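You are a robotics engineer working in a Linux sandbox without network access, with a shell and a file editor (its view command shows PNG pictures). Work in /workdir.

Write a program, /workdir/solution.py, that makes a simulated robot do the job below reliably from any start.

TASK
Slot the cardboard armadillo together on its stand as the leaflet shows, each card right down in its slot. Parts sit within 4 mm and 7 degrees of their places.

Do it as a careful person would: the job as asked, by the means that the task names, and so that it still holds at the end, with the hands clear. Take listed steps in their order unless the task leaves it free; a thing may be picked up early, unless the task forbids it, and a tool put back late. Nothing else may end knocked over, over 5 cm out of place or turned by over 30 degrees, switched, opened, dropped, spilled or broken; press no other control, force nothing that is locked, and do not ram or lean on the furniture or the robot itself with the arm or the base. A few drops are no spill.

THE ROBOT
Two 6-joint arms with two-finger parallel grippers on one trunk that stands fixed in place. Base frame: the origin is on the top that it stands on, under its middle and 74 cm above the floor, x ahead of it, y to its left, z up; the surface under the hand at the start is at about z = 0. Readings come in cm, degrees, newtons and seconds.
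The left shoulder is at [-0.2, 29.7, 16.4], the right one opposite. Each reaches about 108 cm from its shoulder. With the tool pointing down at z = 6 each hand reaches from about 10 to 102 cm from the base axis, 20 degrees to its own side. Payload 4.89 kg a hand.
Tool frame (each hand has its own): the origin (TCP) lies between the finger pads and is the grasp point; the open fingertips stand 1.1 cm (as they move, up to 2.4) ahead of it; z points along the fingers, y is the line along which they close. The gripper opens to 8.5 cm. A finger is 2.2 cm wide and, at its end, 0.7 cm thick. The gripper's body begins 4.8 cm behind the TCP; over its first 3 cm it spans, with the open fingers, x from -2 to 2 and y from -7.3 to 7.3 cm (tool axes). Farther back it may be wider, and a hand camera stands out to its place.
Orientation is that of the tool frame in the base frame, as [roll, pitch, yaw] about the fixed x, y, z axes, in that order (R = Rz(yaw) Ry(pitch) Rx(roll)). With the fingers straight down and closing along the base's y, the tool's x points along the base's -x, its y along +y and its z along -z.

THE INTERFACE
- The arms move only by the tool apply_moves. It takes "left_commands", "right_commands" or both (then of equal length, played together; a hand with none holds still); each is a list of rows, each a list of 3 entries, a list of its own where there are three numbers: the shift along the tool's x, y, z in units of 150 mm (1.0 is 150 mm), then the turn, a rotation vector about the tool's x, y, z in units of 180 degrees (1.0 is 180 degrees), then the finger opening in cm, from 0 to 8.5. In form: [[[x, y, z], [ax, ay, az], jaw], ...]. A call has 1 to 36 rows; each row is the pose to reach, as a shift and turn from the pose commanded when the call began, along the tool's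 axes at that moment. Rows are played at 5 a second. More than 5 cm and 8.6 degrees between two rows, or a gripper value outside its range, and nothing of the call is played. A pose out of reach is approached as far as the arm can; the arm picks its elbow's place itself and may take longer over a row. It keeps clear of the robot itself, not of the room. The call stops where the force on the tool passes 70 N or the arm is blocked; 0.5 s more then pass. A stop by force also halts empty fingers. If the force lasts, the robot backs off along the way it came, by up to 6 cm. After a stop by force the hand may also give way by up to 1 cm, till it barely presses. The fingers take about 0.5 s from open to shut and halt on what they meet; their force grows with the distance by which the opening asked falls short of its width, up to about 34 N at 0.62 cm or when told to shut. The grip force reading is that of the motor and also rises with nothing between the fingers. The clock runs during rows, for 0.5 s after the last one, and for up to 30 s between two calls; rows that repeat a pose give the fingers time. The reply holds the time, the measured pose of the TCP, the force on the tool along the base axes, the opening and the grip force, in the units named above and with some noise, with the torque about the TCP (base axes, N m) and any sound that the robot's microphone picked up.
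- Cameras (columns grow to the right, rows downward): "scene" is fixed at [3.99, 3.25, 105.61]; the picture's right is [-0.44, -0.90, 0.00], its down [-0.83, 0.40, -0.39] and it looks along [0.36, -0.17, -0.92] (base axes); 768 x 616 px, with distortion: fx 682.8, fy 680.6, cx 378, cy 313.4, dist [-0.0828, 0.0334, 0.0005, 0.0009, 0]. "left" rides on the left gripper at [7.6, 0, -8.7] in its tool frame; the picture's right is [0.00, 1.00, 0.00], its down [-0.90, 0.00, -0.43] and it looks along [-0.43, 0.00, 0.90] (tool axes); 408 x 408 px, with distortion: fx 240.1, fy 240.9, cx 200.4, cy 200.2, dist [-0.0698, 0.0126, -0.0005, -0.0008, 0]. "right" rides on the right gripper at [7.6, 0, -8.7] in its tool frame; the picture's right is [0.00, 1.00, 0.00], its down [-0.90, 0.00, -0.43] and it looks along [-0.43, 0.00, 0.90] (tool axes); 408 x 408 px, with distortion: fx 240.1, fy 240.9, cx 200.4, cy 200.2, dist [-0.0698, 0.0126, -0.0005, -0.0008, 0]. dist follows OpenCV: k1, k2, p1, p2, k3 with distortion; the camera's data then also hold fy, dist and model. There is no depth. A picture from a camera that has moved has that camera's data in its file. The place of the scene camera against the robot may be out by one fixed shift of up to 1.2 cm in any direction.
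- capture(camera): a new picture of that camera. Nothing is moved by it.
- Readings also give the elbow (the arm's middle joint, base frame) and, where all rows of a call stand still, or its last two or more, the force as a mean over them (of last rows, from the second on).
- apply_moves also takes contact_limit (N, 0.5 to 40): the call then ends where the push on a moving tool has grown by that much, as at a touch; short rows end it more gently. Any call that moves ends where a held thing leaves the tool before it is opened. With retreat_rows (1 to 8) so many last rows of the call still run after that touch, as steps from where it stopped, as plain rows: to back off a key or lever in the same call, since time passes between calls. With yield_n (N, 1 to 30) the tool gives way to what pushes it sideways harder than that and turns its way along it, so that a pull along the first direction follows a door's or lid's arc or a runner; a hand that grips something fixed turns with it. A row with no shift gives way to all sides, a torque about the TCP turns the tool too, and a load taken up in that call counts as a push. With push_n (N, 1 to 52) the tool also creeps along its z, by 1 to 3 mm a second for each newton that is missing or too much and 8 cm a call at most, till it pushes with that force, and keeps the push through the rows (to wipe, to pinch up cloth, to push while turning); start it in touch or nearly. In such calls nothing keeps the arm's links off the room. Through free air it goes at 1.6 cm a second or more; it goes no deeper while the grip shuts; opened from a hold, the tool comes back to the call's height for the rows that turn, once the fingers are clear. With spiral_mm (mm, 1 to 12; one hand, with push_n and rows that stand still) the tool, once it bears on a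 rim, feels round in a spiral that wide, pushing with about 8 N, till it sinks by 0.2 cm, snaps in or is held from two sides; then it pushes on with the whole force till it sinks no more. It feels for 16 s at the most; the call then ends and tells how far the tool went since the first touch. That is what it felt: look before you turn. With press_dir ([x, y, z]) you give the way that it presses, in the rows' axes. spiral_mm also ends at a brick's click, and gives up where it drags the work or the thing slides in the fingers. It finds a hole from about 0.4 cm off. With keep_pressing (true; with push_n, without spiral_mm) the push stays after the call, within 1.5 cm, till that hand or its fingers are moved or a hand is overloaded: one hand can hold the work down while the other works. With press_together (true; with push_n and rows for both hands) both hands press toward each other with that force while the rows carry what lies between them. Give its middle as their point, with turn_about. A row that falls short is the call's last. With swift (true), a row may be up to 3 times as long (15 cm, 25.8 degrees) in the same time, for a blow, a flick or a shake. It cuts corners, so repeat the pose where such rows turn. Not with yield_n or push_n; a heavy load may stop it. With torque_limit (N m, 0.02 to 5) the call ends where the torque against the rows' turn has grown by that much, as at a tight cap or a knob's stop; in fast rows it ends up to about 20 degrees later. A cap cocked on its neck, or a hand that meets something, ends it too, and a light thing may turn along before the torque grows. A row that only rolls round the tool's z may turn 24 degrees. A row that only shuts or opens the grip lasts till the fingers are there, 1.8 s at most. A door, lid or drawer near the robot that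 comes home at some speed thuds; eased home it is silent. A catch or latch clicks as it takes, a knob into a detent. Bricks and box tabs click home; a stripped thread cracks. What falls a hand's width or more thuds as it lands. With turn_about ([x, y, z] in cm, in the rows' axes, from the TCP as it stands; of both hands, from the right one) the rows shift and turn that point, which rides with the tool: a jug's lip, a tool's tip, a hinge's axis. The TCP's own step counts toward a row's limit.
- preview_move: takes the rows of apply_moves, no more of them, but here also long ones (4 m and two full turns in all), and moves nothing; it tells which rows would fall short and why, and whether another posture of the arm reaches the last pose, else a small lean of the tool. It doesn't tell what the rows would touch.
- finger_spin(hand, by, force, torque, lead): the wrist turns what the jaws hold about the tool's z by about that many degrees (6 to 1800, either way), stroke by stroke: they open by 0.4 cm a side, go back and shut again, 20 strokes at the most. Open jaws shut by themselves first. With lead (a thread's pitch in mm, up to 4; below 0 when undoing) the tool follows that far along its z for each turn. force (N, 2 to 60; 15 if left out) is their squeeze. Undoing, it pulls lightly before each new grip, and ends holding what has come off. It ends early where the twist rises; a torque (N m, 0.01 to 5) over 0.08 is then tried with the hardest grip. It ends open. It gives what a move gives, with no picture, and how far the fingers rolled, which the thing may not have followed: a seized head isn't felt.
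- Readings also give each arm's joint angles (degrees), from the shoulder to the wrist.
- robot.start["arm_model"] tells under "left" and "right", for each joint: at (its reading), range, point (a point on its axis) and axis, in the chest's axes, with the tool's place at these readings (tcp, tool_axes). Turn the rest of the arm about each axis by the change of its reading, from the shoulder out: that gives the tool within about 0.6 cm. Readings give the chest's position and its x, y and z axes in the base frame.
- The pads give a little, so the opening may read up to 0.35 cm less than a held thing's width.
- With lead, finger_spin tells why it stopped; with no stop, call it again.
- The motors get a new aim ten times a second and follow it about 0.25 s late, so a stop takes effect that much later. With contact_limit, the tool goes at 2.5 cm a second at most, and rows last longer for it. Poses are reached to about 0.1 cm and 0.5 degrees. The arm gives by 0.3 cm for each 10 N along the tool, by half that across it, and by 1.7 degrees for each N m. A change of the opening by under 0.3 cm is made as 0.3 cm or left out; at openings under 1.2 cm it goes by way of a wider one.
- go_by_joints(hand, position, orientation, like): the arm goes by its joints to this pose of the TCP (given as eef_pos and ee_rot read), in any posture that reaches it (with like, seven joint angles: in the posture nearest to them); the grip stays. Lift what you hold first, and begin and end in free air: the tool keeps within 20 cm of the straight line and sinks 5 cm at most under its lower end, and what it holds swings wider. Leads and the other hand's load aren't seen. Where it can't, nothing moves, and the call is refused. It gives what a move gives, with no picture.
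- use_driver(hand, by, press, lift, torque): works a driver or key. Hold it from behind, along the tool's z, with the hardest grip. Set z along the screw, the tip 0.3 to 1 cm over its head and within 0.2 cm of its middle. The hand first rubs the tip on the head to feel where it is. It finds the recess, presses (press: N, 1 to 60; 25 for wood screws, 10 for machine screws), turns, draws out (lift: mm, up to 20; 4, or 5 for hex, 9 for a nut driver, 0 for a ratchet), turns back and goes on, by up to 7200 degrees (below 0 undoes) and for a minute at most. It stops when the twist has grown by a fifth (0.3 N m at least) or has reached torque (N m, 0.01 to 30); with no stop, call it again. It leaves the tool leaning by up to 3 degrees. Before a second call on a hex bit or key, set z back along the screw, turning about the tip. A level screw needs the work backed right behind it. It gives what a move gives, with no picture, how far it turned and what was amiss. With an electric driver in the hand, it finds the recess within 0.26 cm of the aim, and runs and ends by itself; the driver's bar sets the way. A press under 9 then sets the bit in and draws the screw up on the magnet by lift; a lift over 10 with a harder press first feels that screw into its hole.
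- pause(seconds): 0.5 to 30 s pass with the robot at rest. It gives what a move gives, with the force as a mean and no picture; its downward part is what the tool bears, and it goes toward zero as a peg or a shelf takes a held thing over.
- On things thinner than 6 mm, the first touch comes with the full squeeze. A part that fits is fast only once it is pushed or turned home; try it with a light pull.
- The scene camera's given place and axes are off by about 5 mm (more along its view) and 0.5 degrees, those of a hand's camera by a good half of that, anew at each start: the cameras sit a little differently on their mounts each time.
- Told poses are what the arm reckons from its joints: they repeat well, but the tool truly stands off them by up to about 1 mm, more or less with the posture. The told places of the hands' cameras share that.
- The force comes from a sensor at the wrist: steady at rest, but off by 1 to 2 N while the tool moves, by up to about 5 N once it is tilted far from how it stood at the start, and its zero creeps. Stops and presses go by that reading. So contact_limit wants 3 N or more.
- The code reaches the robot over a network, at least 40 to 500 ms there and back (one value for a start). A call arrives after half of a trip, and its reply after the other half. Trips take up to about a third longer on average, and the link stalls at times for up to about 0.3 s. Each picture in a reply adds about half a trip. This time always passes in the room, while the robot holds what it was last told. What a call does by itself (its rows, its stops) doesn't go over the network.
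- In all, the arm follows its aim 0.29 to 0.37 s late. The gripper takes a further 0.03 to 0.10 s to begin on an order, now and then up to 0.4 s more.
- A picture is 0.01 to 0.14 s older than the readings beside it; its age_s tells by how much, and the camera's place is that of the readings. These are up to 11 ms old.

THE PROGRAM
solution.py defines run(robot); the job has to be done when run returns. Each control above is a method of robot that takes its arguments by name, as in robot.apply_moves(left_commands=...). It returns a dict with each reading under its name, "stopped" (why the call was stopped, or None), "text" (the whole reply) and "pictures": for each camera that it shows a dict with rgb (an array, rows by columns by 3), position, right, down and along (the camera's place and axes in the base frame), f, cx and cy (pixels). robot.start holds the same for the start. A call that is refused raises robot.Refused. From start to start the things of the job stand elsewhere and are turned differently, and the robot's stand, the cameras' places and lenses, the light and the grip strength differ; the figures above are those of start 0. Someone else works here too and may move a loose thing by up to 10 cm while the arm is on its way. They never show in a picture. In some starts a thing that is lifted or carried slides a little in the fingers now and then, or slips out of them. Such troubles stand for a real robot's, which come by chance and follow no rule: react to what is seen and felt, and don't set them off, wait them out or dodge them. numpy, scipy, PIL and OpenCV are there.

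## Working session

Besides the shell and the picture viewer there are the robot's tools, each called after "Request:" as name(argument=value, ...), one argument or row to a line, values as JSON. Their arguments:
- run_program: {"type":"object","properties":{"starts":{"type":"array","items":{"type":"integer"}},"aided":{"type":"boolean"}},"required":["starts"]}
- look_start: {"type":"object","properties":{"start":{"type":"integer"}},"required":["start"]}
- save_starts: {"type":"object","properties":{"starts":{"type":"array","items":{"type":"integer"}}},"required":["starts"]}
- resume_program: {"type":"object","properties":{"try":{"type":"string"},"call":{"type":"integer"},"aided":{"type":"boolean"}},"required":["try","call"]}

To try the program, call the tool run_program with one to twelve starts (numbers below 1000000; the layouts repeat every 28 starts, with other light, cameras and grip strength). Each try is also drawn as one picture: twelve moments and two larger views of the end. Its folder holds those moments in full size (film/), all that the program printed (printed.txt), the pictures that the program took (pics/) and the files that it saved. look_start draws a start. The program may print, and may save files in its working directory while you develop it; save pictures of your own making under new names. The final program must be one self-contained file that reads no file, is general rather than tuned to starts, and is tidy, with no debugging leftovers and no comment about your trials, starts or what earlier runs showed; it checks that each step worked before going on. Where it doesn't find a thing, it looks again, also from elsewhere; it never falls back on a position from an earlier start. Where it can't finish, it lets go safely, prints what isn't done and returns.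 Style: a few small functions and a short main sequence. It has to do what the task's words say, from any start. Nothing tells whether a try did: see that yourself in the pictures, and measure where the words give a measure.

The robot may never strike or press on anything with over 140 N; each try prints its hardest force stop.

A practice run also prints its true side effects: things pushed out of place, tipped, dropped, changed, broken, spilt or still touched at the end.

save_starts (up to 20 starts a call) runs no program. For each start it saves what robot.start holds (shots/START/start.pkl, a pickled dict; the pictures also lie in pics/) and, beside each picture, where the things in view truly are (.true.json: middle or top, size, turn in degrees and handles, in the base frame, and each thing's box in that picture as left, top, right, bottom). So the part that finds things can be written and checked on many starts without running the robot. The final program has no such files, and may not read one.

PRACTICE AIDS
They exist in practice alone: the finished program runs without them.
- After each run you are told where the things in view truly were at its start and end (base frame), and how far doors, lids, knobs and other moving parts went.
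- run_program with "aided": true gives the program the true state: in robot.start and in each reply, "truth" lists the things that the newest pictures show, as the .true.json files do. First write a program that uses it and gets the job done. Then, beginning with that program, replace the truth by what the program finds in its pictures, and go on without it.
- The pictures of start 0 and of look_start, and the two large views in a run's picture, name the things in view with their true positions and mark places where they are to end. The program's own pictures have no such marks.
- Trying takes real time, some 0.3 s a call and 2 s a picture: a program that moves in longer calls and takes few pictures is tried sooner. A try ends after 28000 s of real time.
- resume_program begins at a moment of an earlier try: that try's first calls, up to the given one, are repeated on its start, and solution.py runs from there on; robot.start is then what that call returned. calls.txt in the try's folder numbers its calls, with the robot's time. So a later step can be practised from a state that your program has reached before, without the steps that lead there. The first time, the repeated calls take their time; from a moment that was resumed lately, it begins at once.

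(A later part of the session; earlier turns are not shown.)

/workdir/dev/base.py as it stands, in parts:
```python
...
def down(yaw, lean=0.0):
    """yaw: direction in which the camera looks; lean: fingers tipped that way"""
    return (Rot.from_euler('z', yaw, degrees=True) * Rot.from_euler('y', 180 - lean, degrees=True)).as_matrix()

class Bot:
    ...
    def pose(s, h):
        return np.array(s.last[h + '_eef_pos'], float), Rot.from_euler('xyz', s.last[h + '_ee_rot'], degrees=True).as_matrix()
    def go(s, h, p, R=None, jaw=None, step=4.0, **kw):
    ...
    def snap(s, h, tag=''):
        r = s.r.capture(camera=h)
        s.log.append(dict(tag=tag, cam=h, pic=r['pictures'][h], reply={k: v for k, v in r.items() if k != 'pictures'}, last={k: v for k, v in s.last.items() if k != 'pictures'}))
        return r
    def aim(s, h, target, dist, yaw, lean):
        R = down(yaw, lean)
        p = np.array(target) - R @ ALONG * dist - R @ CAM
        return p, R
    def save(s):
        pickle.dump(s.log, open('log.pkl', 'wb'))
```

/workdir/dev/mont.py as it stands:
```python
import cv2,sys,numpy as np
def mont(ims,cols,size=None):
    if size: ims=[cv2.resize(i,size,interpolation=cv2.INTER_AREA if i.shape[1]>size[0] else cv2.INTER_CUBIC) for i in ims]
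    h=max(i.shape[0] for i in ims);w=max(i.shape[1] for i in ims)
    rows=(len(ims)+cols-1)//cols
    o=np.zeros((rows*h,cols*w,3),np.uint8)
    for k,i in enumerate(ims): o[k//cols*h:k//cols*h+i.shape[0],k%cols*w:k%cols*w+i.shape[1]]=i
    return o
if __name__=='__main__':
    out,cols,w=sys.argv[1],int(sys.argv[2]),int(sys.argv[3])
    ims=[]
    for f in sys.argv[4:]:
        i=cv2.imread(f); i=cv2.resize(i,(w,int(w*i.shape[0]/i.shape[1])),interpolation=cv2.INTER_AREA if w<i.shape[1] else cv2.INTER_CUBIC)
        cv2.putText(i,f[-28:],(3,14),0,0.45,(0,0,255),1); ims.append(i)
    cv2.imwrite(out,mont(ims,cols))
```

View /workdir/runs/004_start1/film.png

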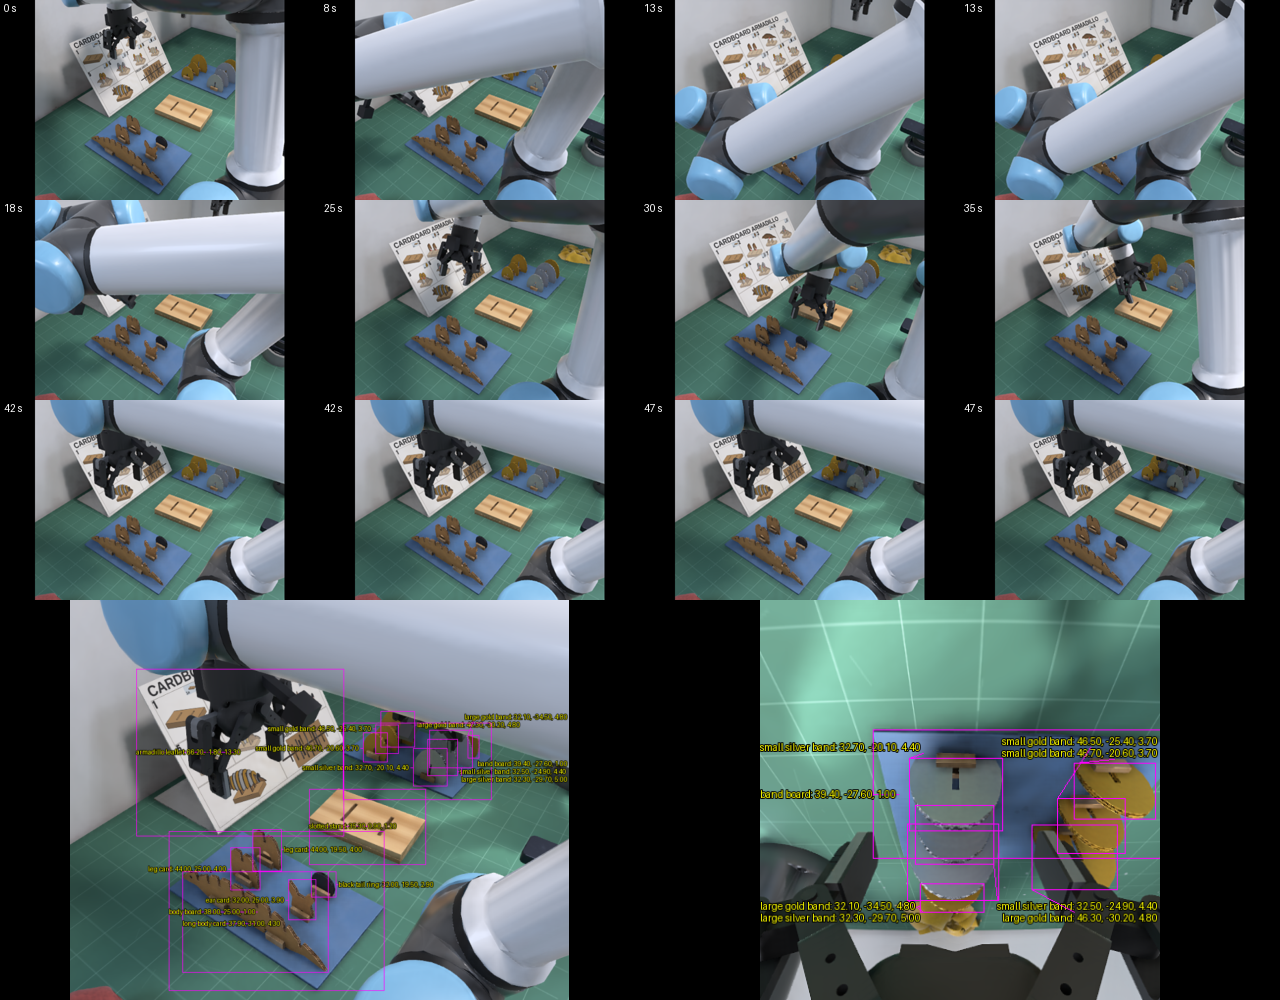

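View /workdir/view/a.png

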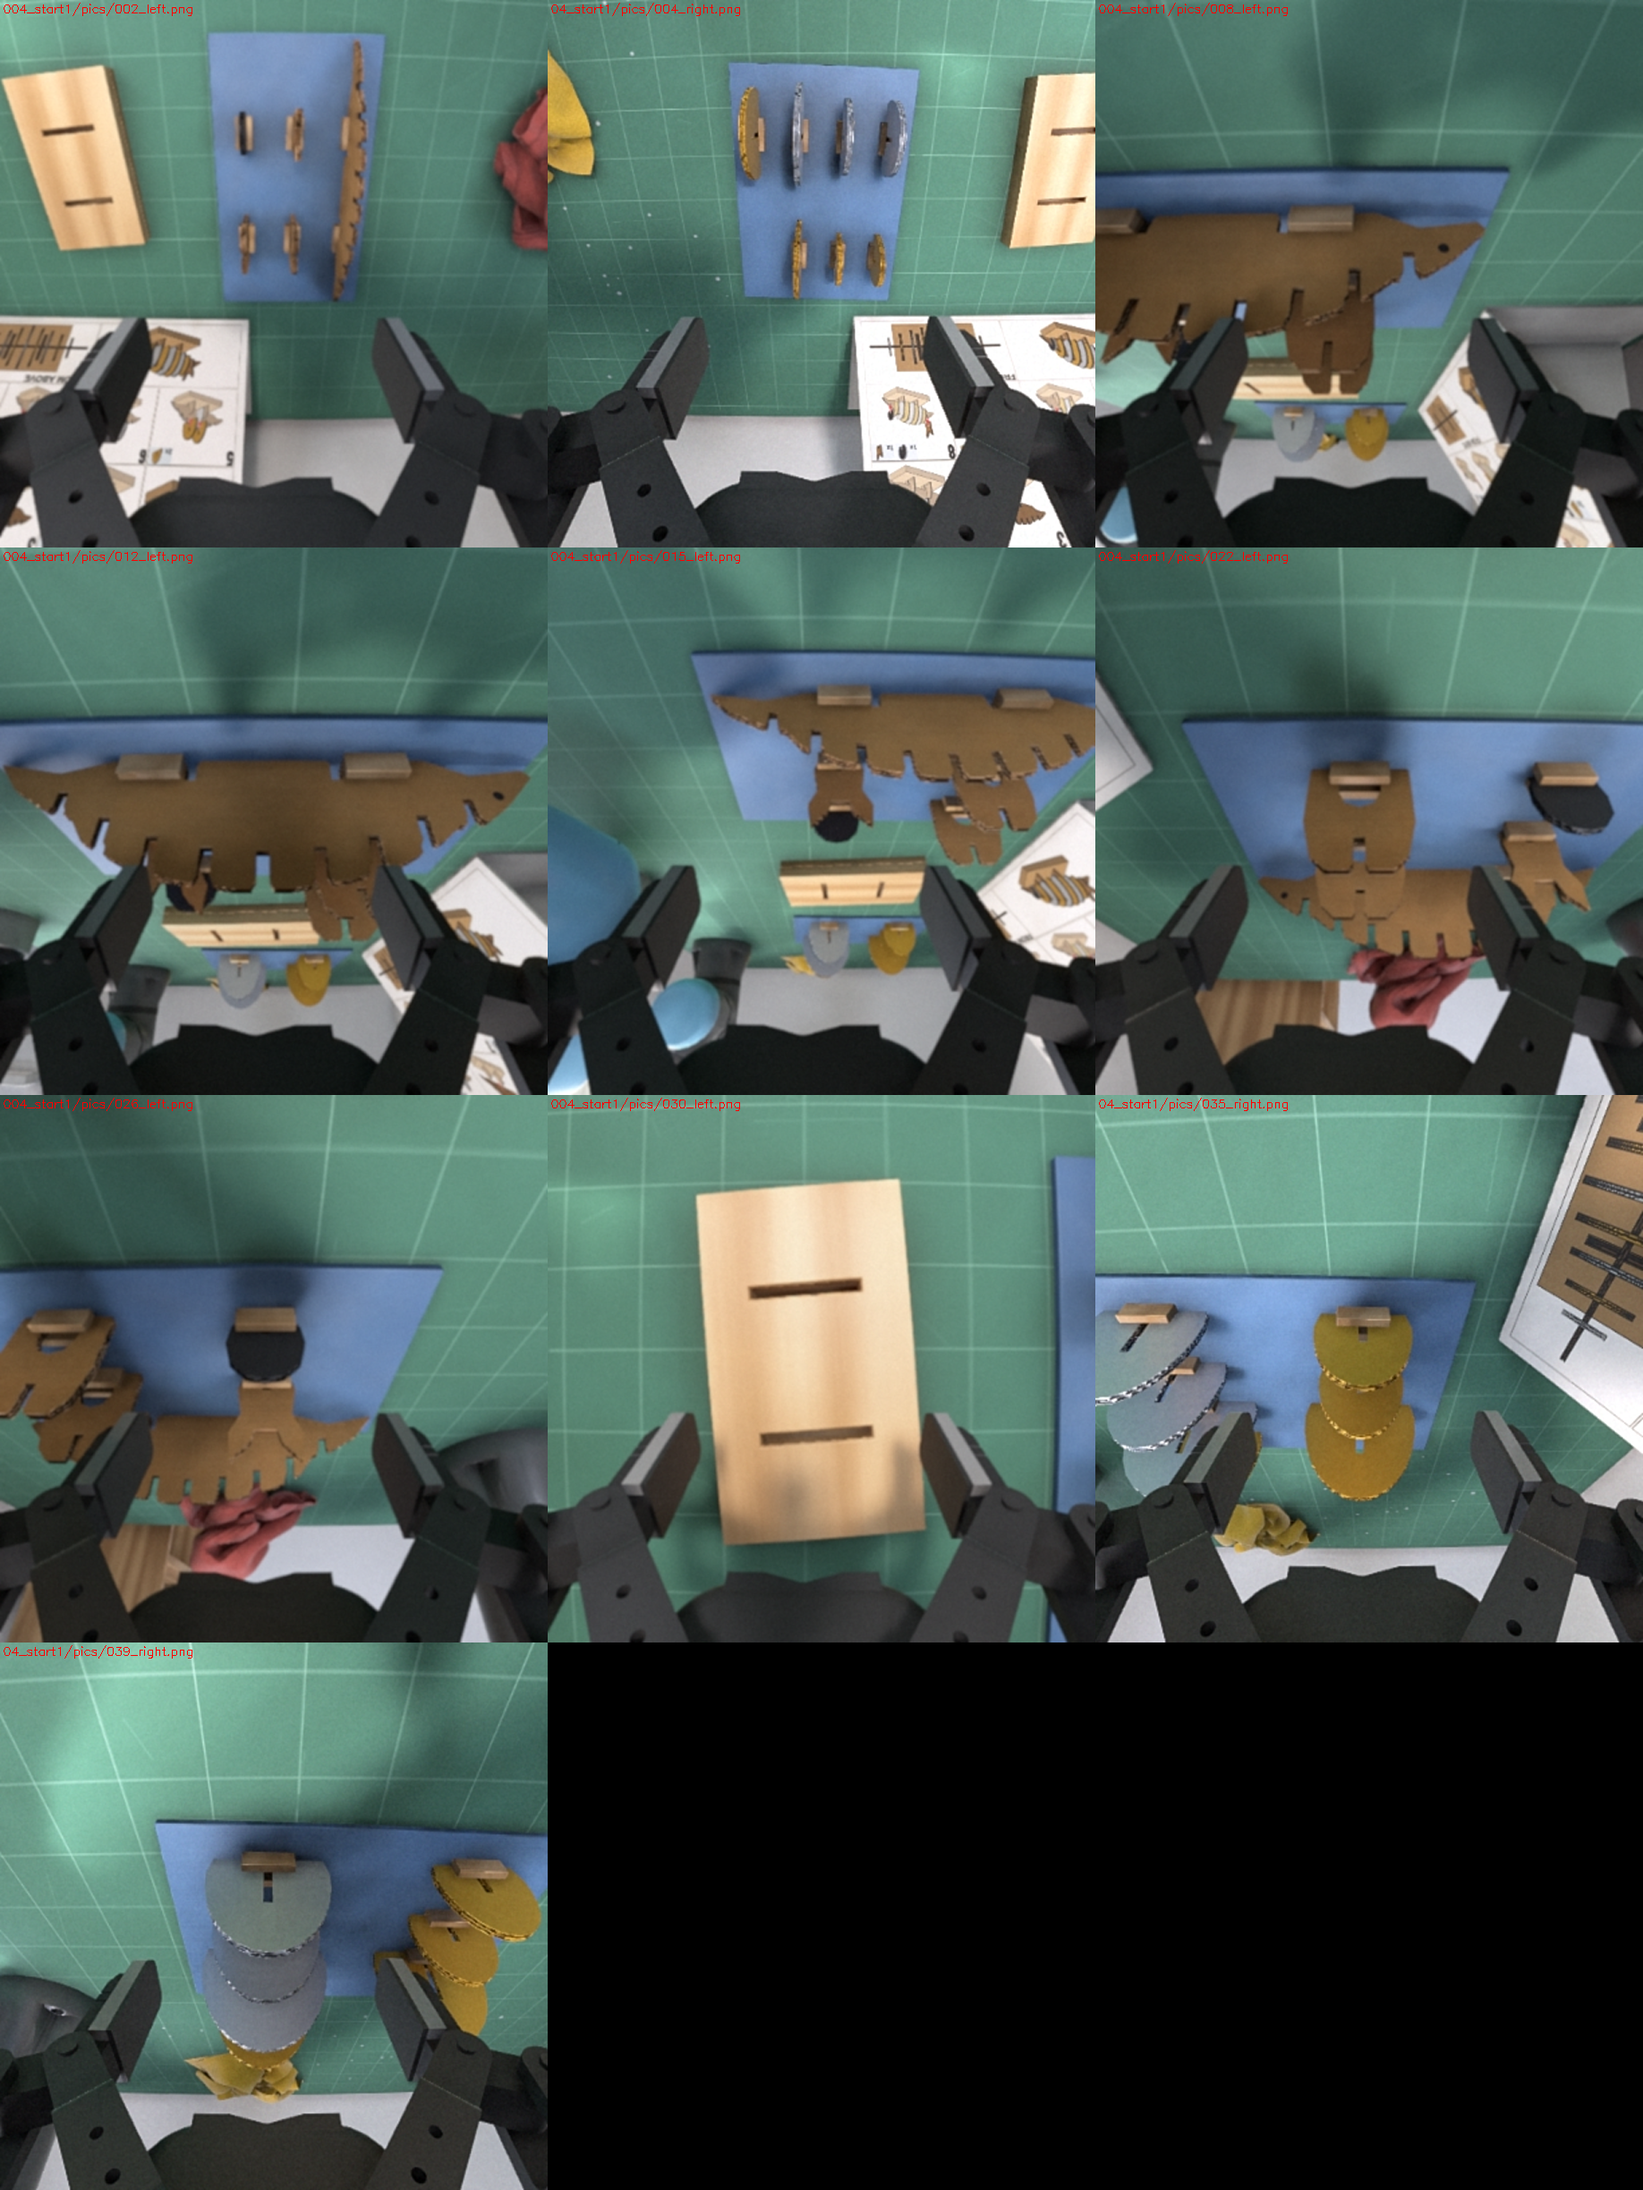

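```bash
cd /workdir; cat > dev/vis.py <<'E'
import numpy as np, cv2, pickle
def proj(pic,P):
    P=np.asarray(P,float); d=P-pic['position']
    z=d@pic['along']; x=d@pic['right']/z; y=d@pic['down']/z
    k1,k2,p1,p2,k3=pic['dist']; r=x*x+y*y; g=1+k1*r+k2*r*r+k3*r**3
    xd=x*g+2*p1*x*y+p2*(r+2*x*x); yd=y*g+p1*(r+2*y*y)+2*p2*x*y
    return np.stack([pic['f']*xd+pic['cx'],pic['fy']*yd+pic['cy']],-1)
def rect(pic,o,u,v,ur,vr,ppc=50,grid=True):
    us=np.arange(ur[0],ur[1],1/ppc); vs=np.arange(vr[1],vr[0],-1/ppc)
    P=np.array(o)+us[None,:,None]*np.array(u)+vs[:,None,None]*np.array(v)
    m=proj(pic,P).astype(np.float32)
    im=cv2.remap(np.ascontiguousarray(pic['rgb'][...,::-1]),m[...,0],m[...,1],cv2.INTER_CUBIC)
    if grid:
        ov=im.copy()
        for a in range(int(np.ceil(ur[0])),int(ur[1])+1):
            x=int(round((a-ur[0])*ppc)); cv2.line(ov,(x,0),(x,im.shape[0]),(255,255,255),1); cv2.putText(im,str(a),(x+2,12),0,0.4,(0,0,255),1);cv2.putText(ov,str(a),(x+2,12),0,0.4,(0,0,255),1)
        for a in range(int(np.ceil(vr[0])),int(vr[1])+1):
            y=int(round((vr[1]-a)*ppc)); cv2.line(ov,(0,y),(im.shape[1],y),(255,255,255),1); cv2.putText(im,str(a),(2,y-2),0,0.4,(0,0,255),1);cv2.putText(ov,str(a),(2,y-2),0,0.4,(0,0,255),1)
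        im=cv2.addWeighted(im,0.75,ov,0.25,0)
    return im
E
python3 - <<'E'
import sys; sys.path.insert(0,'dev')
from vis import *; from mont import mont
L=pickle.load(open('runs/004_start1/log.pkl','rb'))
a=[rect(L[k]['pic'],[38,31.25,0.6],[1,0,0],[0,0,1],(-16,16),(-1,8.5),55) for k in (2,3)]
b=np.hstack([rect(L[5]['pic'],[44,19.25,0.6],[1,0,0],[0,0,1],(-4,4),(-1,8.5),55),rect(L[6]['pic'],[32,19.25,0.6],[1,0,0],[0,0,1],(-4,4),(-1,8.5),55),rect(L[9]['pic'],[32.7,-19.85,0.6],[1,0,0],[0,0,1],(-4,4),(-1,8.5),55),rect(L[7]['pic'],[35.3,.9,2.4],[-np.sin(.07),np.cos(.07),0],[np.cos(.07),np.sin(.07),0],(-4,4),(-4.75,4.75),55)])
cv2.imwrite('view/a.png',mont(a+[b],1))
print(L[2]['reply']['truth'][:3])
E
```

```text
[{'name': 'slotted stand', 'centre': [35.3, 0.9, 1.2], 'size': [19.0, 11.0, 2.4], 'yaw': 4.0, 'tilt': 0, 'foot_top_z': [0.0, 2.4]}, {'name': 'leg card', 'centre': [44.0, 25.0, 4.0], 'size': [0.5, 5.8, 6.8], 'yaw': -90.0, 'tilt': 0, 'foot_top_z': [0.6, 7.4]}, {'name': 'leg card', 'centre': [44.0, 19.5, 4.0], 'size': [0.5, 5.8, 6.8], 'yaw': -90.0, 'tilt': 0, 'foot_top_z': [0.6, 7.4]}]
```

View /workdir/view/a.png

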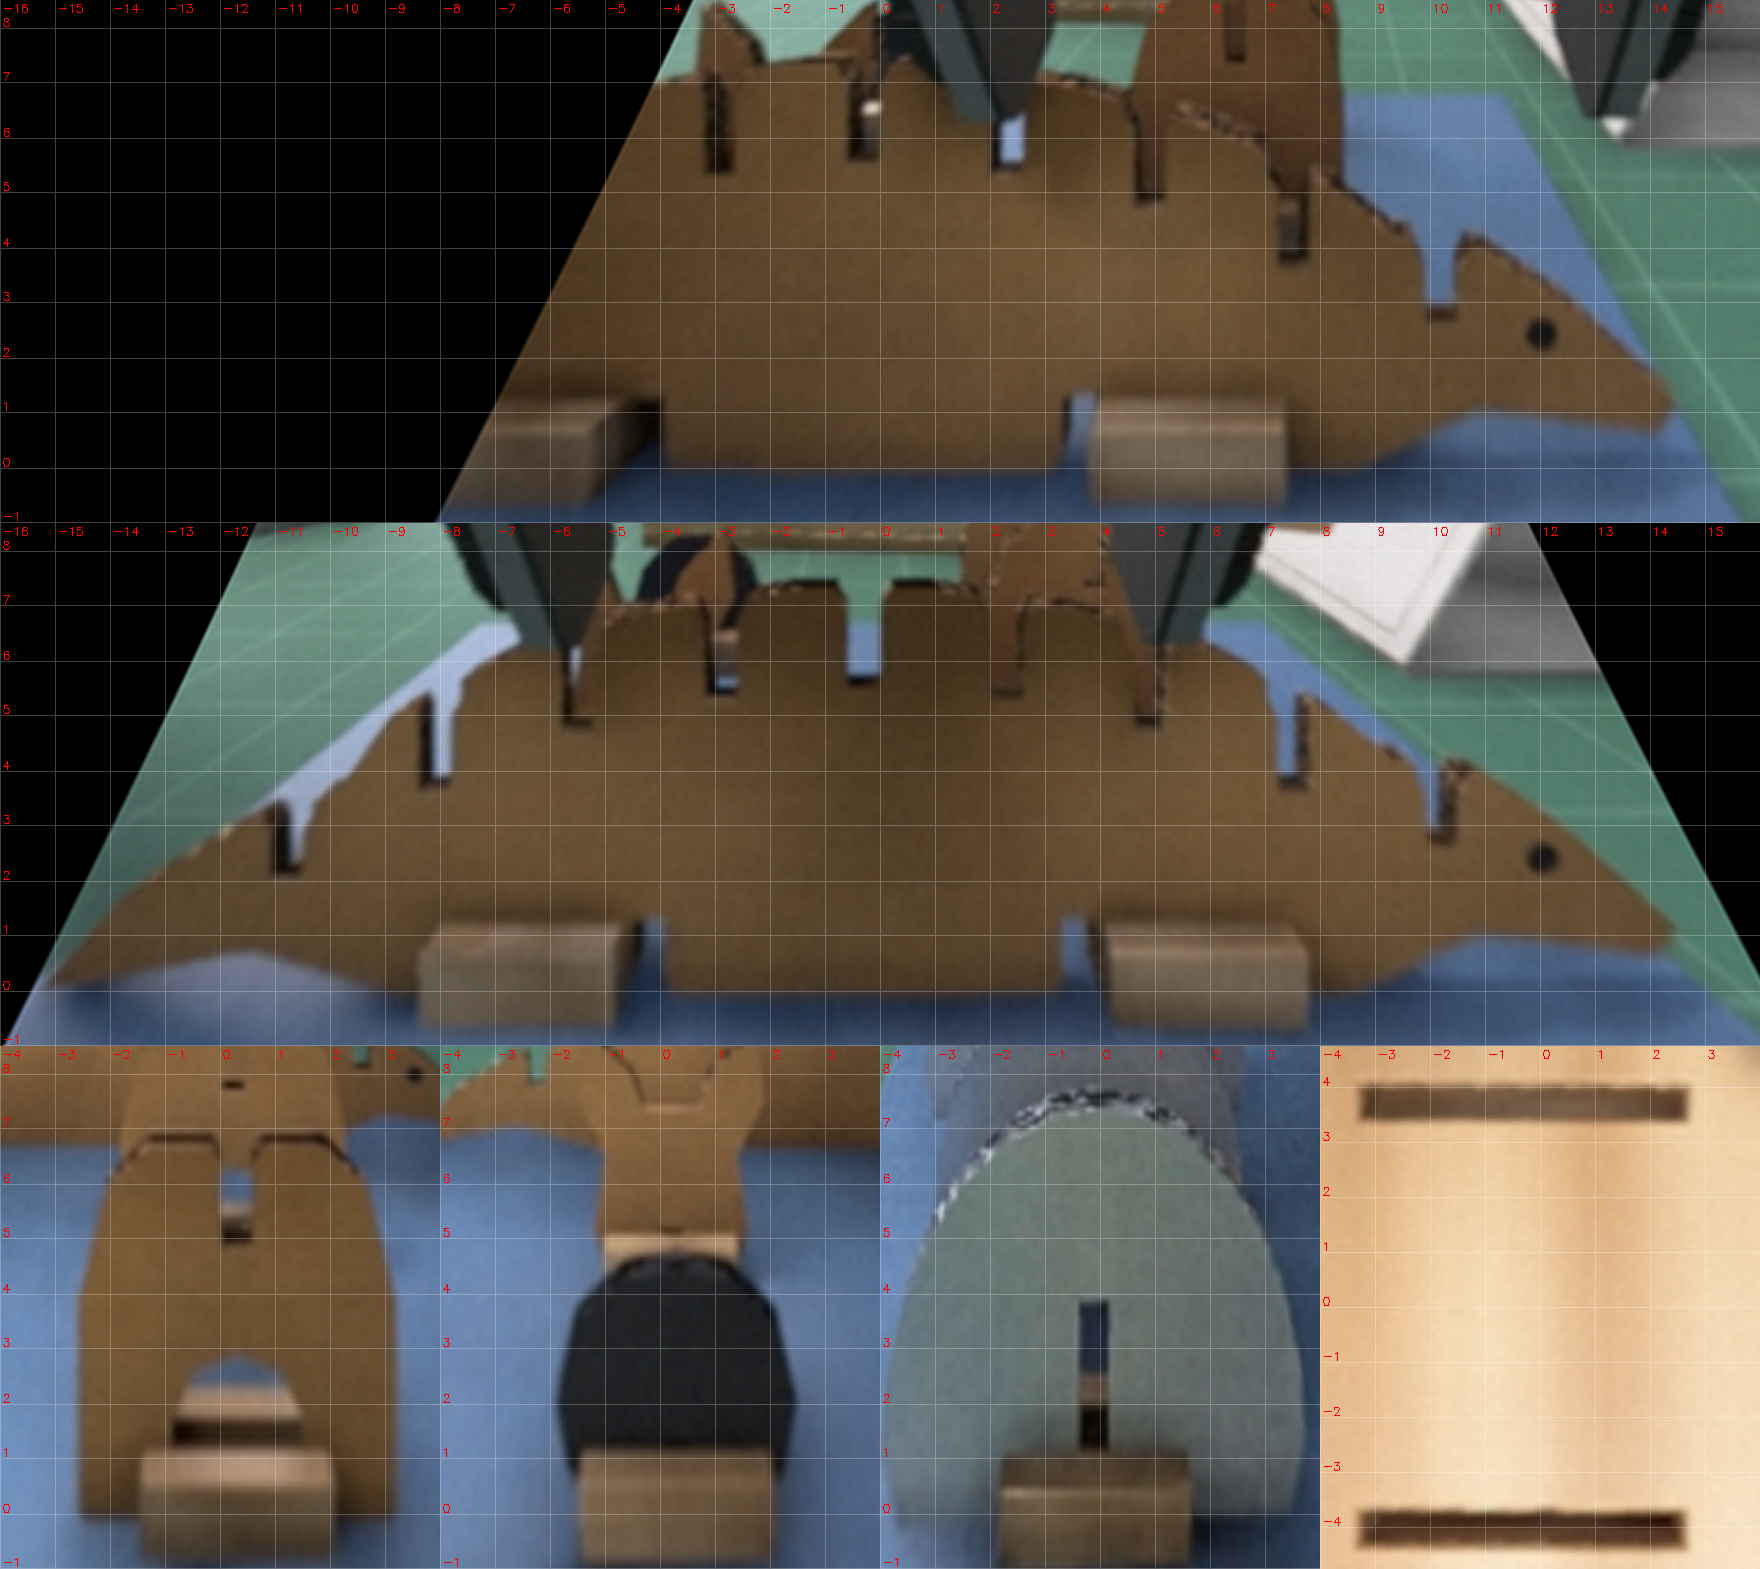

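```bash
cd /workdir; cat >> dev/base.py <<'E'
    def rel(s, h, d, n=1, jaw=None, hold=1, **kw):
        if jaw is not None: s.jaw[h] = jaw
        p0, R0 = s.pose(h); d = R0.T @ np.array(d, float)
        rows = [[(d * k / n / 15).tolist(), [0, 0, 0], s.jaw[h]] for k in range(1, n + 1)]
        rows += [rows[-1]] * hold
        s.last = s.r.apply_moves(**{h + '_commands': rows}, **kw)
        return s.last
    def show(s, h, tag=''):
        r = s.last
        print(tag, r['time'], r[h + '_eef_pos'], r[h + '_ee_rot'], 'F', r[h + '_contact_force'], 'T', r[h + '_torque'], 'w', r[h + '_gripper_width'], r[h + '_grasp_force'], r['stopped'] or '')
    def truth(s, r, name):
        return [(t['centre'], t['yaw'], t['tilt'], t['foot_top_z']) for t in r['truth'] if t['name'] == name]
E
cat dev/base.py > solution.py; cat >> solution.py <<'E'

def run(robot):
    b = Bot(robot); h = 'left'
    b.go(h, [44, 19.5, 22], down(0), jaw=2.5)
    for k, (y, sgn) in enumerate(((19.5, 1), (25, -1))):
        b.go(h, [44, y, 14], down(0), jaw=2.5); b.go(h, [44, y, 8.0], down(0));  b.go(h, [44, y, 8.0], down(0)); b.show(h, 'pre'); b.snap(h)
        b.rel(h, [0, 0, 0], jaw=0, hold=3); b.show(h, 'shut'); b.snap(h)
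        b.rel(h, [0, 0, 1], n=2, hold=2); b.show(h, 'lift')
        b.rel(h, [0, 0, 9], n=4, hold=2); b.show(h, 'lift'); print(b.truth(b.snap(h), 'leg card'))
        a = np.radians(4); c = np.array([35.3, 0.9]) + sgn * 3.9 * np.array([np.cos(a), np.sin(a)])
        b.go(h, [*c, 18], down(-86)); b.go(h, [*c, 10.2], down(-86)); b.go(h, [*c, 10.2], down(-86)); b.show(h, 'over'); print(b.truth(b.snap(h), 'leg card'))
        for i in range(14):
            r = b.rel(h, [0, 0, -0.2], hold=2); b.show(h, 'in')
            if r[h + '_contact_force'][2] > 25: break
        r = b.snap(h); print(b.truth(r, 'leg card'), b.truth(r, 'slotted stand'))
        b.rel(h, [0, 0, 0], jaw=2.5, hold=3); b.show(h, 'open')
        b.rel(h, [0, 0, 8], n=4); r = b.snap(h); print(b.truth(r, 'leg card'))
    b.save()
E
```

```text
(no output)
```

Request:
run_program(
  starts=[1],
  aided=true,
)

```text
start 1: the program ran to its end; ended at 80 s after 63 calls; force stops 0; side effects: none; picture: runs/005_start1/film.png
truly, at the start (base frame, cm): slotted stand middle [35.3, 0.9, 1.2], turned 4.0 degrees; leg card middle [44.0, 25.0, 4.0], turned -90.0 degrees; leg card middle [44.0, 19.5, 4.0], turned -90.0 degrees; small gold band middle [46.7, -20.6, 3.7], turned -92.0 degrees; small silver band middle [32.5, -24.9, 4.4], turned -92.0 degrees; large gold band middle [46.3, -30.2, 4.8], turned -92.0 degrees; large silver band middle [32.3, -29.7, 5.0], turned -92.0 degrees; large gold band middle [32.1, -34.5, 4.8], turned -92.0 degrees; small silver band middle [32.7, -20.1, 4.4], turned -92.0 degrees; small gold band middle [46.5, -25.4, 3.7], turned -92.0 degrees; ear card middle [32.0, 25.0, 3.9], turned -90.0 degrees; black tail ring middle [32.0, 19.5, 2.9],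 turned -90.0 degrees; long body card middle [37.9, 31.0, 4.3], turned -180.0 degrees; armadillo leaflet middle [66.2, -1.8, 13.3], turned -90.0 degrees; band board middle [39.4, -27.6, 1.0], turned -92.0 degrees; body board middle [38.0, 25.0, 1.0], turned -90.0 degrees
truly, at the end (base frame, cm): slotted stand middle [35.3, 0.9, 1.2], turned 4.0 degrees; leg card middle [31.4, 0.6, 4.4], turned -176.0 degrees; leg card middle [39.2, 1.1, 4.4], turned -176.0 degrees; small gold band middle [46.7, -20.6, 3.7], turned -92.0 degrees; small silver band middle [32.5, -24.9, 4.4], turned -92.0 degrees; large gold band middle [46.3, -30.2, 4.8], turned -92.0 degrees; large silver band middle [32.3, -29.7, 5.0], turned -92.0 degrees; large gold band middle [32.1, -34.5, 4.8], turned -92.0 degrees; small silver band middle [32.7, -20.1, 4.4], turned -92.0 degrees; small gold band middle [46.5, -25.4, 3.7], turned -92.0 degrees; ear card middle [32.0, 25.0, 3.9], turned -90.0 degrees; black tail ring middle [32.0, 19.5, 2.9], turned -90.0 degrees; long body card middle [37.9, 31.0, 4.3], turned -180.0 degrees; body board middle [38.0, 25.0, 1.0], turned -90.0 degrees; band board middle [39.4, -27.6, 1.0], turned -92.0 degrees; armadillo leaflet middle [66.2, -1.8, 13.3], turned -90.0 degrees
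, ([39.2, 1.1, 4.4], -176.0, 1, [1.0, 7.8])]
pre 45.4 [44.09, 25.01, 7.99] [-179.9, -0.1, 180.0] F [-0.6, 0.9, 0.8] T [-0.15, -0.08, 0.0] w 2.48 0.0 
shut 47.3 [44.09, 25.01, 7.99] [-179.9, -0.1, 180.0] F [-0.6, 0.6, 0.8] T [-0.11, -0.07, -0.01] w 0.52 29.9 
lift 48.9 [44.06, 25.01, 9.0] [-179.9, -0.1, 180.0] F [-0.8, 0.9, 0.2] T [-0.12, -0.11, -0.01] w 0.52 29.9 
lift 50.9 [44.06, 25.0, 18.03] [-179.9, -0.1, 180.0] F [-0.4, 0.6, -0.3] T [-0.09, -0.06, 0.01] w 0.52 29.9 
[([44.0, 25.0, 14.0], -90.0, 0, [10.6, 17.4]), ([39.2, 1.1, 4.4], -176.0, 1, [1.0, 7.8])]
over 56.6 [31.43, 0.64, 10.24] [179.9, 0.1, 93.8] F [-0.6, 0.1, 0.7] T [-0.03, -0.08, 0.0] w 0.52 29.4 
[([31.4, 0.7, 6.3], -176.0, 0, [2.9, 9.7]), ([39.2, 1.1, 4.4], -176.0, 1, [1.0, 7.8])]
in 58.1 [31.44, 0.62, 10.05] [179.9, 0.1, 93.8] F [-0.6, 0.4, 0.7] T [-0.08, -0.11, -0.02] w 0.52 30.2 
in 59.4 [31.44, 0.6, 9.85] [179.9, 0.1, 93.8] F [-0.2, 0.9, 0.8] T [-0.14, -0.03, 0.0] w 0.52 30.3 
in 60.8 [31.42, 0.62, 9.67] [180.0, 0.1, 93.8] F [-0.8, 0.9, 1.0] T [-0.15, -0.04, 0.02] w 0.52 30.4 
in 62.1 [31.42, 0.59, 9.48] [180.0, 0.1, 93.8] F [-0.6, 0.0, 1.9] T [-0.14, -0.02, 0.04] w 0.52 30.6 
in 63.5 [31.46, 0.59, 9.24] [-179.8, 0.2, 93.9] F [-1.3, -1.4, 2.2] T [-0.2, 0.14, 0.05] w 0.52 29.9 
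in 64.8 [31.45, 0.56, 9.07] [-180.0, 0.1, 93.8] F [-0.8, -0.1, 0.8] T [-0.13, 0.03, 0.04] w 0.52 30.1 
in 66.2 [31.45, 0.57, 8.85] [-180.0, 0.1, 93.8] F [-0.6, 0.0, 1.1] T [-0.04, -0.01, 0.02] w 0.52 30.0 
in 67.5 [31.46, 0.58, 8.64] [-180.0, 0.1, 93.8] F [-0.9, 0.5, 1.2] T [-0.08, -0.09, 0.03] w 0.52 29.7 
in 68.9 [31.42, 0.61, 8.45] [-180.0, 0.1, 93.8] F [-0.4, 0.5, 0.8] T [-0.07, -0.03, 0.0] w 0.52 29.8 
in 70.2 [31.43, 0.59, 8.4] [-180.0, 0.0, 93.8] F [-1.5, 0.9, 4.2] T [-0.01, -0.07, 0.03] w 0.52 30.6 
in 71.6 [31.46, 0.59, 8.4] [-179.9, 0.0, 93.9] F [-2.2, 3.1, 10.9] T [-0.07, 0.05, 0.05] w 0.52 29.6 
in 72.9 [31.45, 0.59, 8.4] [180.0, 0.0, 93.9] F [-1.9, 0.4, 12.9] T [0.02, -0.04, 0.04] w 0.52 29.4 
in 74.3 [31.46, 0.58, 8.4] [180.0, 0.0, 94.0] F [-3.1, 2.2, 20.5] T [0.04, 0.05, 0.06] w 0.52 30.1 
in 75.6 [31.47, 0.57, 8.4] [180.0, 0.0, 94.0] F [-3.5, 2.3, 23.2] T [0.09, 0.04, 0.08] w 0.52 30.1 
[([31.4, 0.6, 4.4], -176.0, 0, [1.0, 7.8]), ([39.2, 1.1, 4.4], -176.0, 0, [1.0, 7.8])] [([35.3, 0.9, 1.2], 4.0, 0, [0.0, 2.4])]
open 77.9 [31.47, 0.57, 8.4] [180.0, 0.0, 94.0] F [-0.5, 0.8, 0.5] T [-0.11, -0.08, 0.02] w 2.48 0.0 
[([31.4, 0.6, 4.4], -176.0, 0, [1.0, 7.8]), ([39.2, 1.1, 4.4], -176.0, 0, [1.0, 7.8])]
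```

```bash
cd /workdir; R=$(ls -d runs/* | tail -1); cat $R/printed.txt;  python3 dev/mont.py view/a.png 4 408 $(ls $R/pics/*.png | grep -v 000_ | head -8)
```

```text
pre 5.6 [44.02, 19.51, 7.94] [-180.0, 0.0, 180.0] F [-0.2, 0.4, 0.7] T [-0.05, -0.03, -0.01] w 2.56 0.1 
shut 7.4 [44.02, 19.51, 7.97] [-180.0, 0.0, 180.0] F [-0.4, 0.4, 0.4] T [-0.06, -0.04, -0.01] w 0.52 30.3 
lift 9.1 [43.99, 19.49, 8.93] [-180.0, 0.0, 180.0] F [0.0, 0.8, -0.1] T [-0.14, 0.01, -0.01] w 0.52 30.0 
lift 11.0 [44.01, 19.49, 17.99] [-180.0, 0.0, 180.0] F [0.0, 0.3, -0.2] T [-0.07, 0.0, -0.01] w 0.52 30.2 
[([44.0, 25.0, 4.0], -90.0, 0, [0.6, 7.4]), ([44.0, 19.5, 14.0], -90.0, 0, [10.6, 17.4])]
over 16.8 [39.27, 1.14, 10.25] [-179.7, 0.3, 94.3] F [-0.1, 0.1, 1.2] T [-0.02, -0.02, -0.01] w 0.52 30.2 
[([44.0, 25.0, 4.0], -90.0, 0, [0.6, 7.4]), ([39.2, 1.1, 6.3], -176.0, 0, [2.9, 9.7])]
in 18.2 [39.29, 1.11, 10.05] [-179.7, 0.3, 94.3] F [-0.7, 0.4, 0.9] T [-0.08, -0.08, 0.01] w 0.52 30.2 
in 19.5 [39.26, 1.13, 9.85] [-179.7, 0.3, 94.3] F [-0.7, 0.6, 1.1] T [-0.11, -0.1, 0.01] w 0.52 30.1 
in 20.9 [39.27, 1.13, 9.64] [-179.7, 0.3, 94.3] F [-0.7, 0.7, 0.7] T [-0.13, -0.1, -0.01] w 0.52 29.9 
in 22.2 [39.26, 1.14, 9.43] [-179.7, 0.3, 94.3] F [-0.9, 1.5, 1.1] T [-0.15, -0.06, 0.0] w 0.52 29.6 
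in 23.6 [39.27, 1.17, 9.38] [-179.7, 0.2, 94.3] F [-1.2, 2.7, 4.7] T [-0.1, -0.01, -0.01] w 0.52 30.1 
in 24.9 [39.24, 1.15, 9.0] [-179.7, 0.3, 94.3] F [-0.2, 0.7, 0.9] T [-0.13, -0.03, 0.01] w 0.52 30.5 
in 26.2 [39.21, 1.16, 8.8] [-179.7, 0.3, 94.3] F [-0.1, 0.4, 0.9] T [-0.07, -0.02, 0.01] w 0.52 29.9 
in 27.6 [39.23, 1.18, 8.57] [-179.7, 0.3, 94.3] F [0.3, 0.8, 1.4] T [-0.11, 0.04, -0.01] w 0.52 30.0 
in 28.9 [39.22, 1.17, 8.38] [-179.7, 0.3, 94.3] F [0.2, 0.6, 1.0] T [-0.09, 0.01, 0.0] w 0.52 30.1 
in 30.3 [39.23, 1.15, 8.34] [-179.7, 0.2, 94.3] F [-0.3, 0.5, 5.0] T [0.01, 0.01, 0.02] w 0.52 29.9 
in 31.6 [39.25, 1.13, 8.34] [-179.8, 0.1, 94.3] F [-1.1, 0.7, 8.1] T [0.08, 0.06, 0.03] w 0.52 29.5 
in 33.0 [39.26, 1.13, 8.34] [-179.7, 0.1, 94.3] F [-2.6, 4.1, 14.6] T [-0.2, 0.16, 0.01] w 0.52 30.2 
in 34.4 [39.28, 1.13, 8.33] [-179.7, 0.2, 94.3] F [-3.8, 4.9, 20.5] T [-0.01, 0.24, 0.02] w 0.52 29.9 
in 35.7 [39.29, 1.13, 8.33] [-179.7, 0.2, 94.3] F [-4.1, 4.6, 22.9] T [-0.04, 0.17, -0.05] w 0.52 29.8 
[([44.0, 25.0, 4.0], -90.0, 0, [0.6, 7.4]), ([39.2, 1.1, 4.4], -176.0, 1, [1.0, 7.8])] [([35.3, 0.9, 1.2], 4.0, 0, [0.0, 2.4])]
open 37.9 [39.29, 1.13, 8.33] [-179.7, 0.2, 94.3] F [0.2, 0.6, 1.2] T [-0.09, 0.02, 0.01] w 2.48 0.0 
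[([44.0, 25.0, 4.0], -90.0, 0, [0.6, 7.4]), ([39.2, 1.1, 4.4], -176.0, 1, [1.0, 7.8])]
pre 45.4 [44.09, 25.01, 7.99] [-179.9, -0.1, 180.0] F [-0.6, 0.9, 0.8] T [-0.15, -0.08, 0.0] w 2.48 0.0 
shut 47.3 [44.09, 25.01, 7.99] [-179.9, -0.1, 180.0] F [-0.6, 0.6, 0.8] T [-0.11, -0.07, -0.01] w 0.52 29.9 
lift 48.9 [44.06, 25.01, 9.0] [-179.9, -0.1, 180.0] F [-0.8, 0.9, 0.2] T [-0.12, -0.11, -0.01] w 0.52 29.9 
lift 50.9 [44.06, 25.0, 18.03] [-179.9, -0.1, 180.0] F [-0.4, 0.6, -0.3] T [-0.09, -0.06, 0.01] w 0.52 29.9 
[([44.0, 25.0, 14.0], -90.0, 0, [10.6, 17.4]), ([39.2, 1.1, 4.4], -176.0, 1, [1.0, 7.8])]
over 56.6 [31.43, 0.64, 10.24] [179.9, 0.1, 93.8] F [-0.6, 0.1, 0.7] T [-0.03, -0.08, 0.0] w 0.52 29.4 
[([31.4, 0.7, 6.3], -176.0, 0, [2.9, 9.7]), ([39.2, 1.1, 4.4], -176.0, 1, [1.0, 7.8])]
in 58.1 [31.44, 0.62, 10.05] [179.9, 0.1, 93.8] F [-0.6, 0.4, 0.7] T [-0.08, -0.11, -0.02] w 0.52 30.2 
in 59.4 [31.44, 0.6, 9.85] [179.9, 0.1, 93.8] F [-0.2, 0.9, 0.8] T [-0.14, -0.03, 0.0] w 0.52 30.3 
in 60.8 [31.42, 0.62, 9.67] [180.0, 0.1, 93.8] F [-0.8, 0.9, 1.0] T [-0.15, -0.04, 0.02] w 0.52 30.4 
in 62.1 [31.42, 0.59, 9.48] [180.0, 0.1, 93.8] F [-0.6, 0.0, 1.9] T [-0.14, -0.02, 0.04] w 0.52 30.6 
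in 63.5 [31.46, 0.59, 9.24] [-179.8, 0.2, 93.9] F [-1.3, -1.4, 2.2] T [-0.2, 0.14, 0.05] w 0.52 29.9 
in 64.8 [31.45, 0.56, 9.07] [-180.0, 0.1, 93.8] F [-0.8, -0.1, 0.8] T [-0.13, 0.03, 0.04] w 0.52 30.1 
in 66.2 [31.45, 0.57, 8.85] [-180.0, 0.1, 93.8] F [-0.6, 0.0, 1.1] T [-0.04, -0.01, 0.02] w 0.52 30.0 
in 67.5 [31.46, 0.58, 8.64] [-180.0, 0.1, 93.8] F [-0.9, 0.5, 1.2] T [-0.08, -0.09, 0.03] w 0.52 29.7 
in 68.9 [31.42, 0.61, 8.45] [-180.0, 0.1, 93.8] F [-0.4, 0.5, 0.8] T [-0.07, -0.03, 0.0] w 0.52 29.8 
in 70.2 [31.43, 0.59, 8.4] [-180.0, 0.0, 93.8] F [-1.5, 0.9, 4.2] T [-0.01, -0.07, 0.03] w 0.52 30.6 
in 71.6 [31.46, 0.59, 8.4] [-179.9, 0.0, 93.9] F [-2.2, 3.1, 10.9] T [-0.07, 0.05, 0.05] w 0.52 29.6 
in 72.9 [31.45, 0.59, 8.4] [180.0, 0.0, 93.9] F [-1.9, 0.4, 12.9] T [0.02, -0.04, 0.04] w 0.52 29.4 
in 74.3 [31.46, 0.58, 8.4] [180.0, 0.0, 94.0] F [-3.1, 2.2, 20.5] T [0.04, 0.05, 0.06] w 0.52 30.1 
in 75.6 [31.47, 0.57, 8.4] [180.0, 0.0, 94.0] F [-3.5, 2.3, 23.2] T [0.09, 0.04, 0.08] w 0.52 30.1 
[([31.4, 0.6, 4.4], -176.0, 0, [1.0, 7.8]), ([39.2, 1.1, 4.4], -176.0, 0, [1.0, 7.8])] [([35.3, 0.9, 1.2], 4.0, 0, [0.0, 2.4])]
open 77.9 [31.47, 0.57, 8.4] [180.0, 0.0, 94.0] F [-0.5, 0.8, 0.5] T [-0.11, -0.08, 0.02] w 2.48 0.0 
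[([31.4, 0.6, 4.4], -176.0, 0, [1.0, 7.8]), ([39.2, 1.1, 4.4], -176.0, 0, [1.0, 7.8])]
```

```bash
cd /workdir; cat dev/base.py > solution.py; cat >> solution.py <<'E'

def run(robot):
    b = Bot(robot)
    T = robot.start['truth']
    st = [t for t in T if t['name'] == 'slotted stand'][0]
    th = (st['yaw'] + 90) % 180 - 90
    u = np.array([np.cos(np.radians(th)), np.sin(np.radians(th))])
    plan = [('leg card', 3.9), ('leg card', -3.9), ('long body card', 0), ('large silver band', 0), ('large gold band', 2.6), ('large gold band', -2.6),
            ('small silver band', 5.2), ('small silver band', -5.2), ('small gold band', 7.8), ('small gold band', -7.8), ('black tail ring', -10.4), ('ear card', 10.4)]
    b.go('left', [40, 28, 30], down(0)); b.go('right', [40, -28, 30], down(0))
    used = []; seen = set()
    for name, s in plan:
        t = [t for t in T if t['name'] == name and t not in used][0]; used.append(t)
        h = 'right' if 'band' in name else 'left'; o = 'left' if h == 'right' else 'right'; sg = 1 if h == 'left' else -1
        yaw = (t['yaw'] + 45) % 90 - 45; c = np.array(t['centre'][:2]); top = t['foot_top_z'][1]
        if 'body' in name: c = c + [0.12, 0]
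        z = top + 1.1 if 'ear' not in name else top - 1.2
        if 'leg' in name or 'body' in name: z = top + 0.4
        b.go(h, [*c, 22], down(yaw), jaw=2.0); b.go(h, [*c, z + 4], down(yaw)); b.go(h, [*c, z], down(yaw)); b.go(h, [*c, z], down(yaw))
        b.rel(h, [0, 0, 0], jaw=0, hold=3); b.show(h, name + ' shut'); b.snap(h, name + ' grip')
        b.rel(h, [0, 0, 2], n=2); b.go(h, [*c, 26], down(yaw))
        if name not in seen:
            seen.add(name)
            b.go(h, [38, 4 * sg, 26], down(0)); b.go(h, [38, 4 * sg, 26], down(0))
            p, R = b.aim(o, [38, 4 * sg, 22], 20, 90 * sg, 55)
            b.go(o, p + [0, -6 * sg, 0], R); b.go(o, p, R); b.show(o, 'observer'); print(p, b.last[o + '_joint angles'])
            b.snap(o, name + ' face'); b.snap(h, name + ' own')
            if 'body' in name:
                for dx in (-8, 8):
                    b.go(h, [38 + dx, 4 * sg, 26], down(0)); b.snap(o, name + ' face')
            b.go(o, p + [0, -6 * sg, 0], R); b.go(o, [40, -28 * sg, 30], down(0))
        y = th if 'body' in name else (th + 90 + 90) % 180 - 90
        q = np.array(st['centre'][:2]) + s * u
        z0 = {'leg card': 2.7, 'long body card': 8.1}.get(name, 12.5) + z - 0.6
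        b.go(h, [*q, 26], down(y)); b.go(h, [*q, z0], down(y)); b.go(h, [*q, z0], down(y)); b.snap(h, name + ' over')
        for i in range(3):
            r = b.rel(h, [0, 0, -4.5], n=30, contact_limit=8); b.show(h, 'in')
            if r['stopped']: break
        b.rel(h, [0, 0, 0], hold=2); b.show(h, 'rest')
        b.rel(h, [0, 0, 0], jaw=1.6, hold=3); b.show(h, 'open')
        b.rel(h, [0, 0, 8], n=4); r = b.snap(h, name + ' after'); print(b.truth(r, name), b.truth(r, 'slotted stand'))
        b.go(h, [40, 28 * sg, 30], down(0), jaw=8.5)
    b.save()
E
```

```text
(no output)
```

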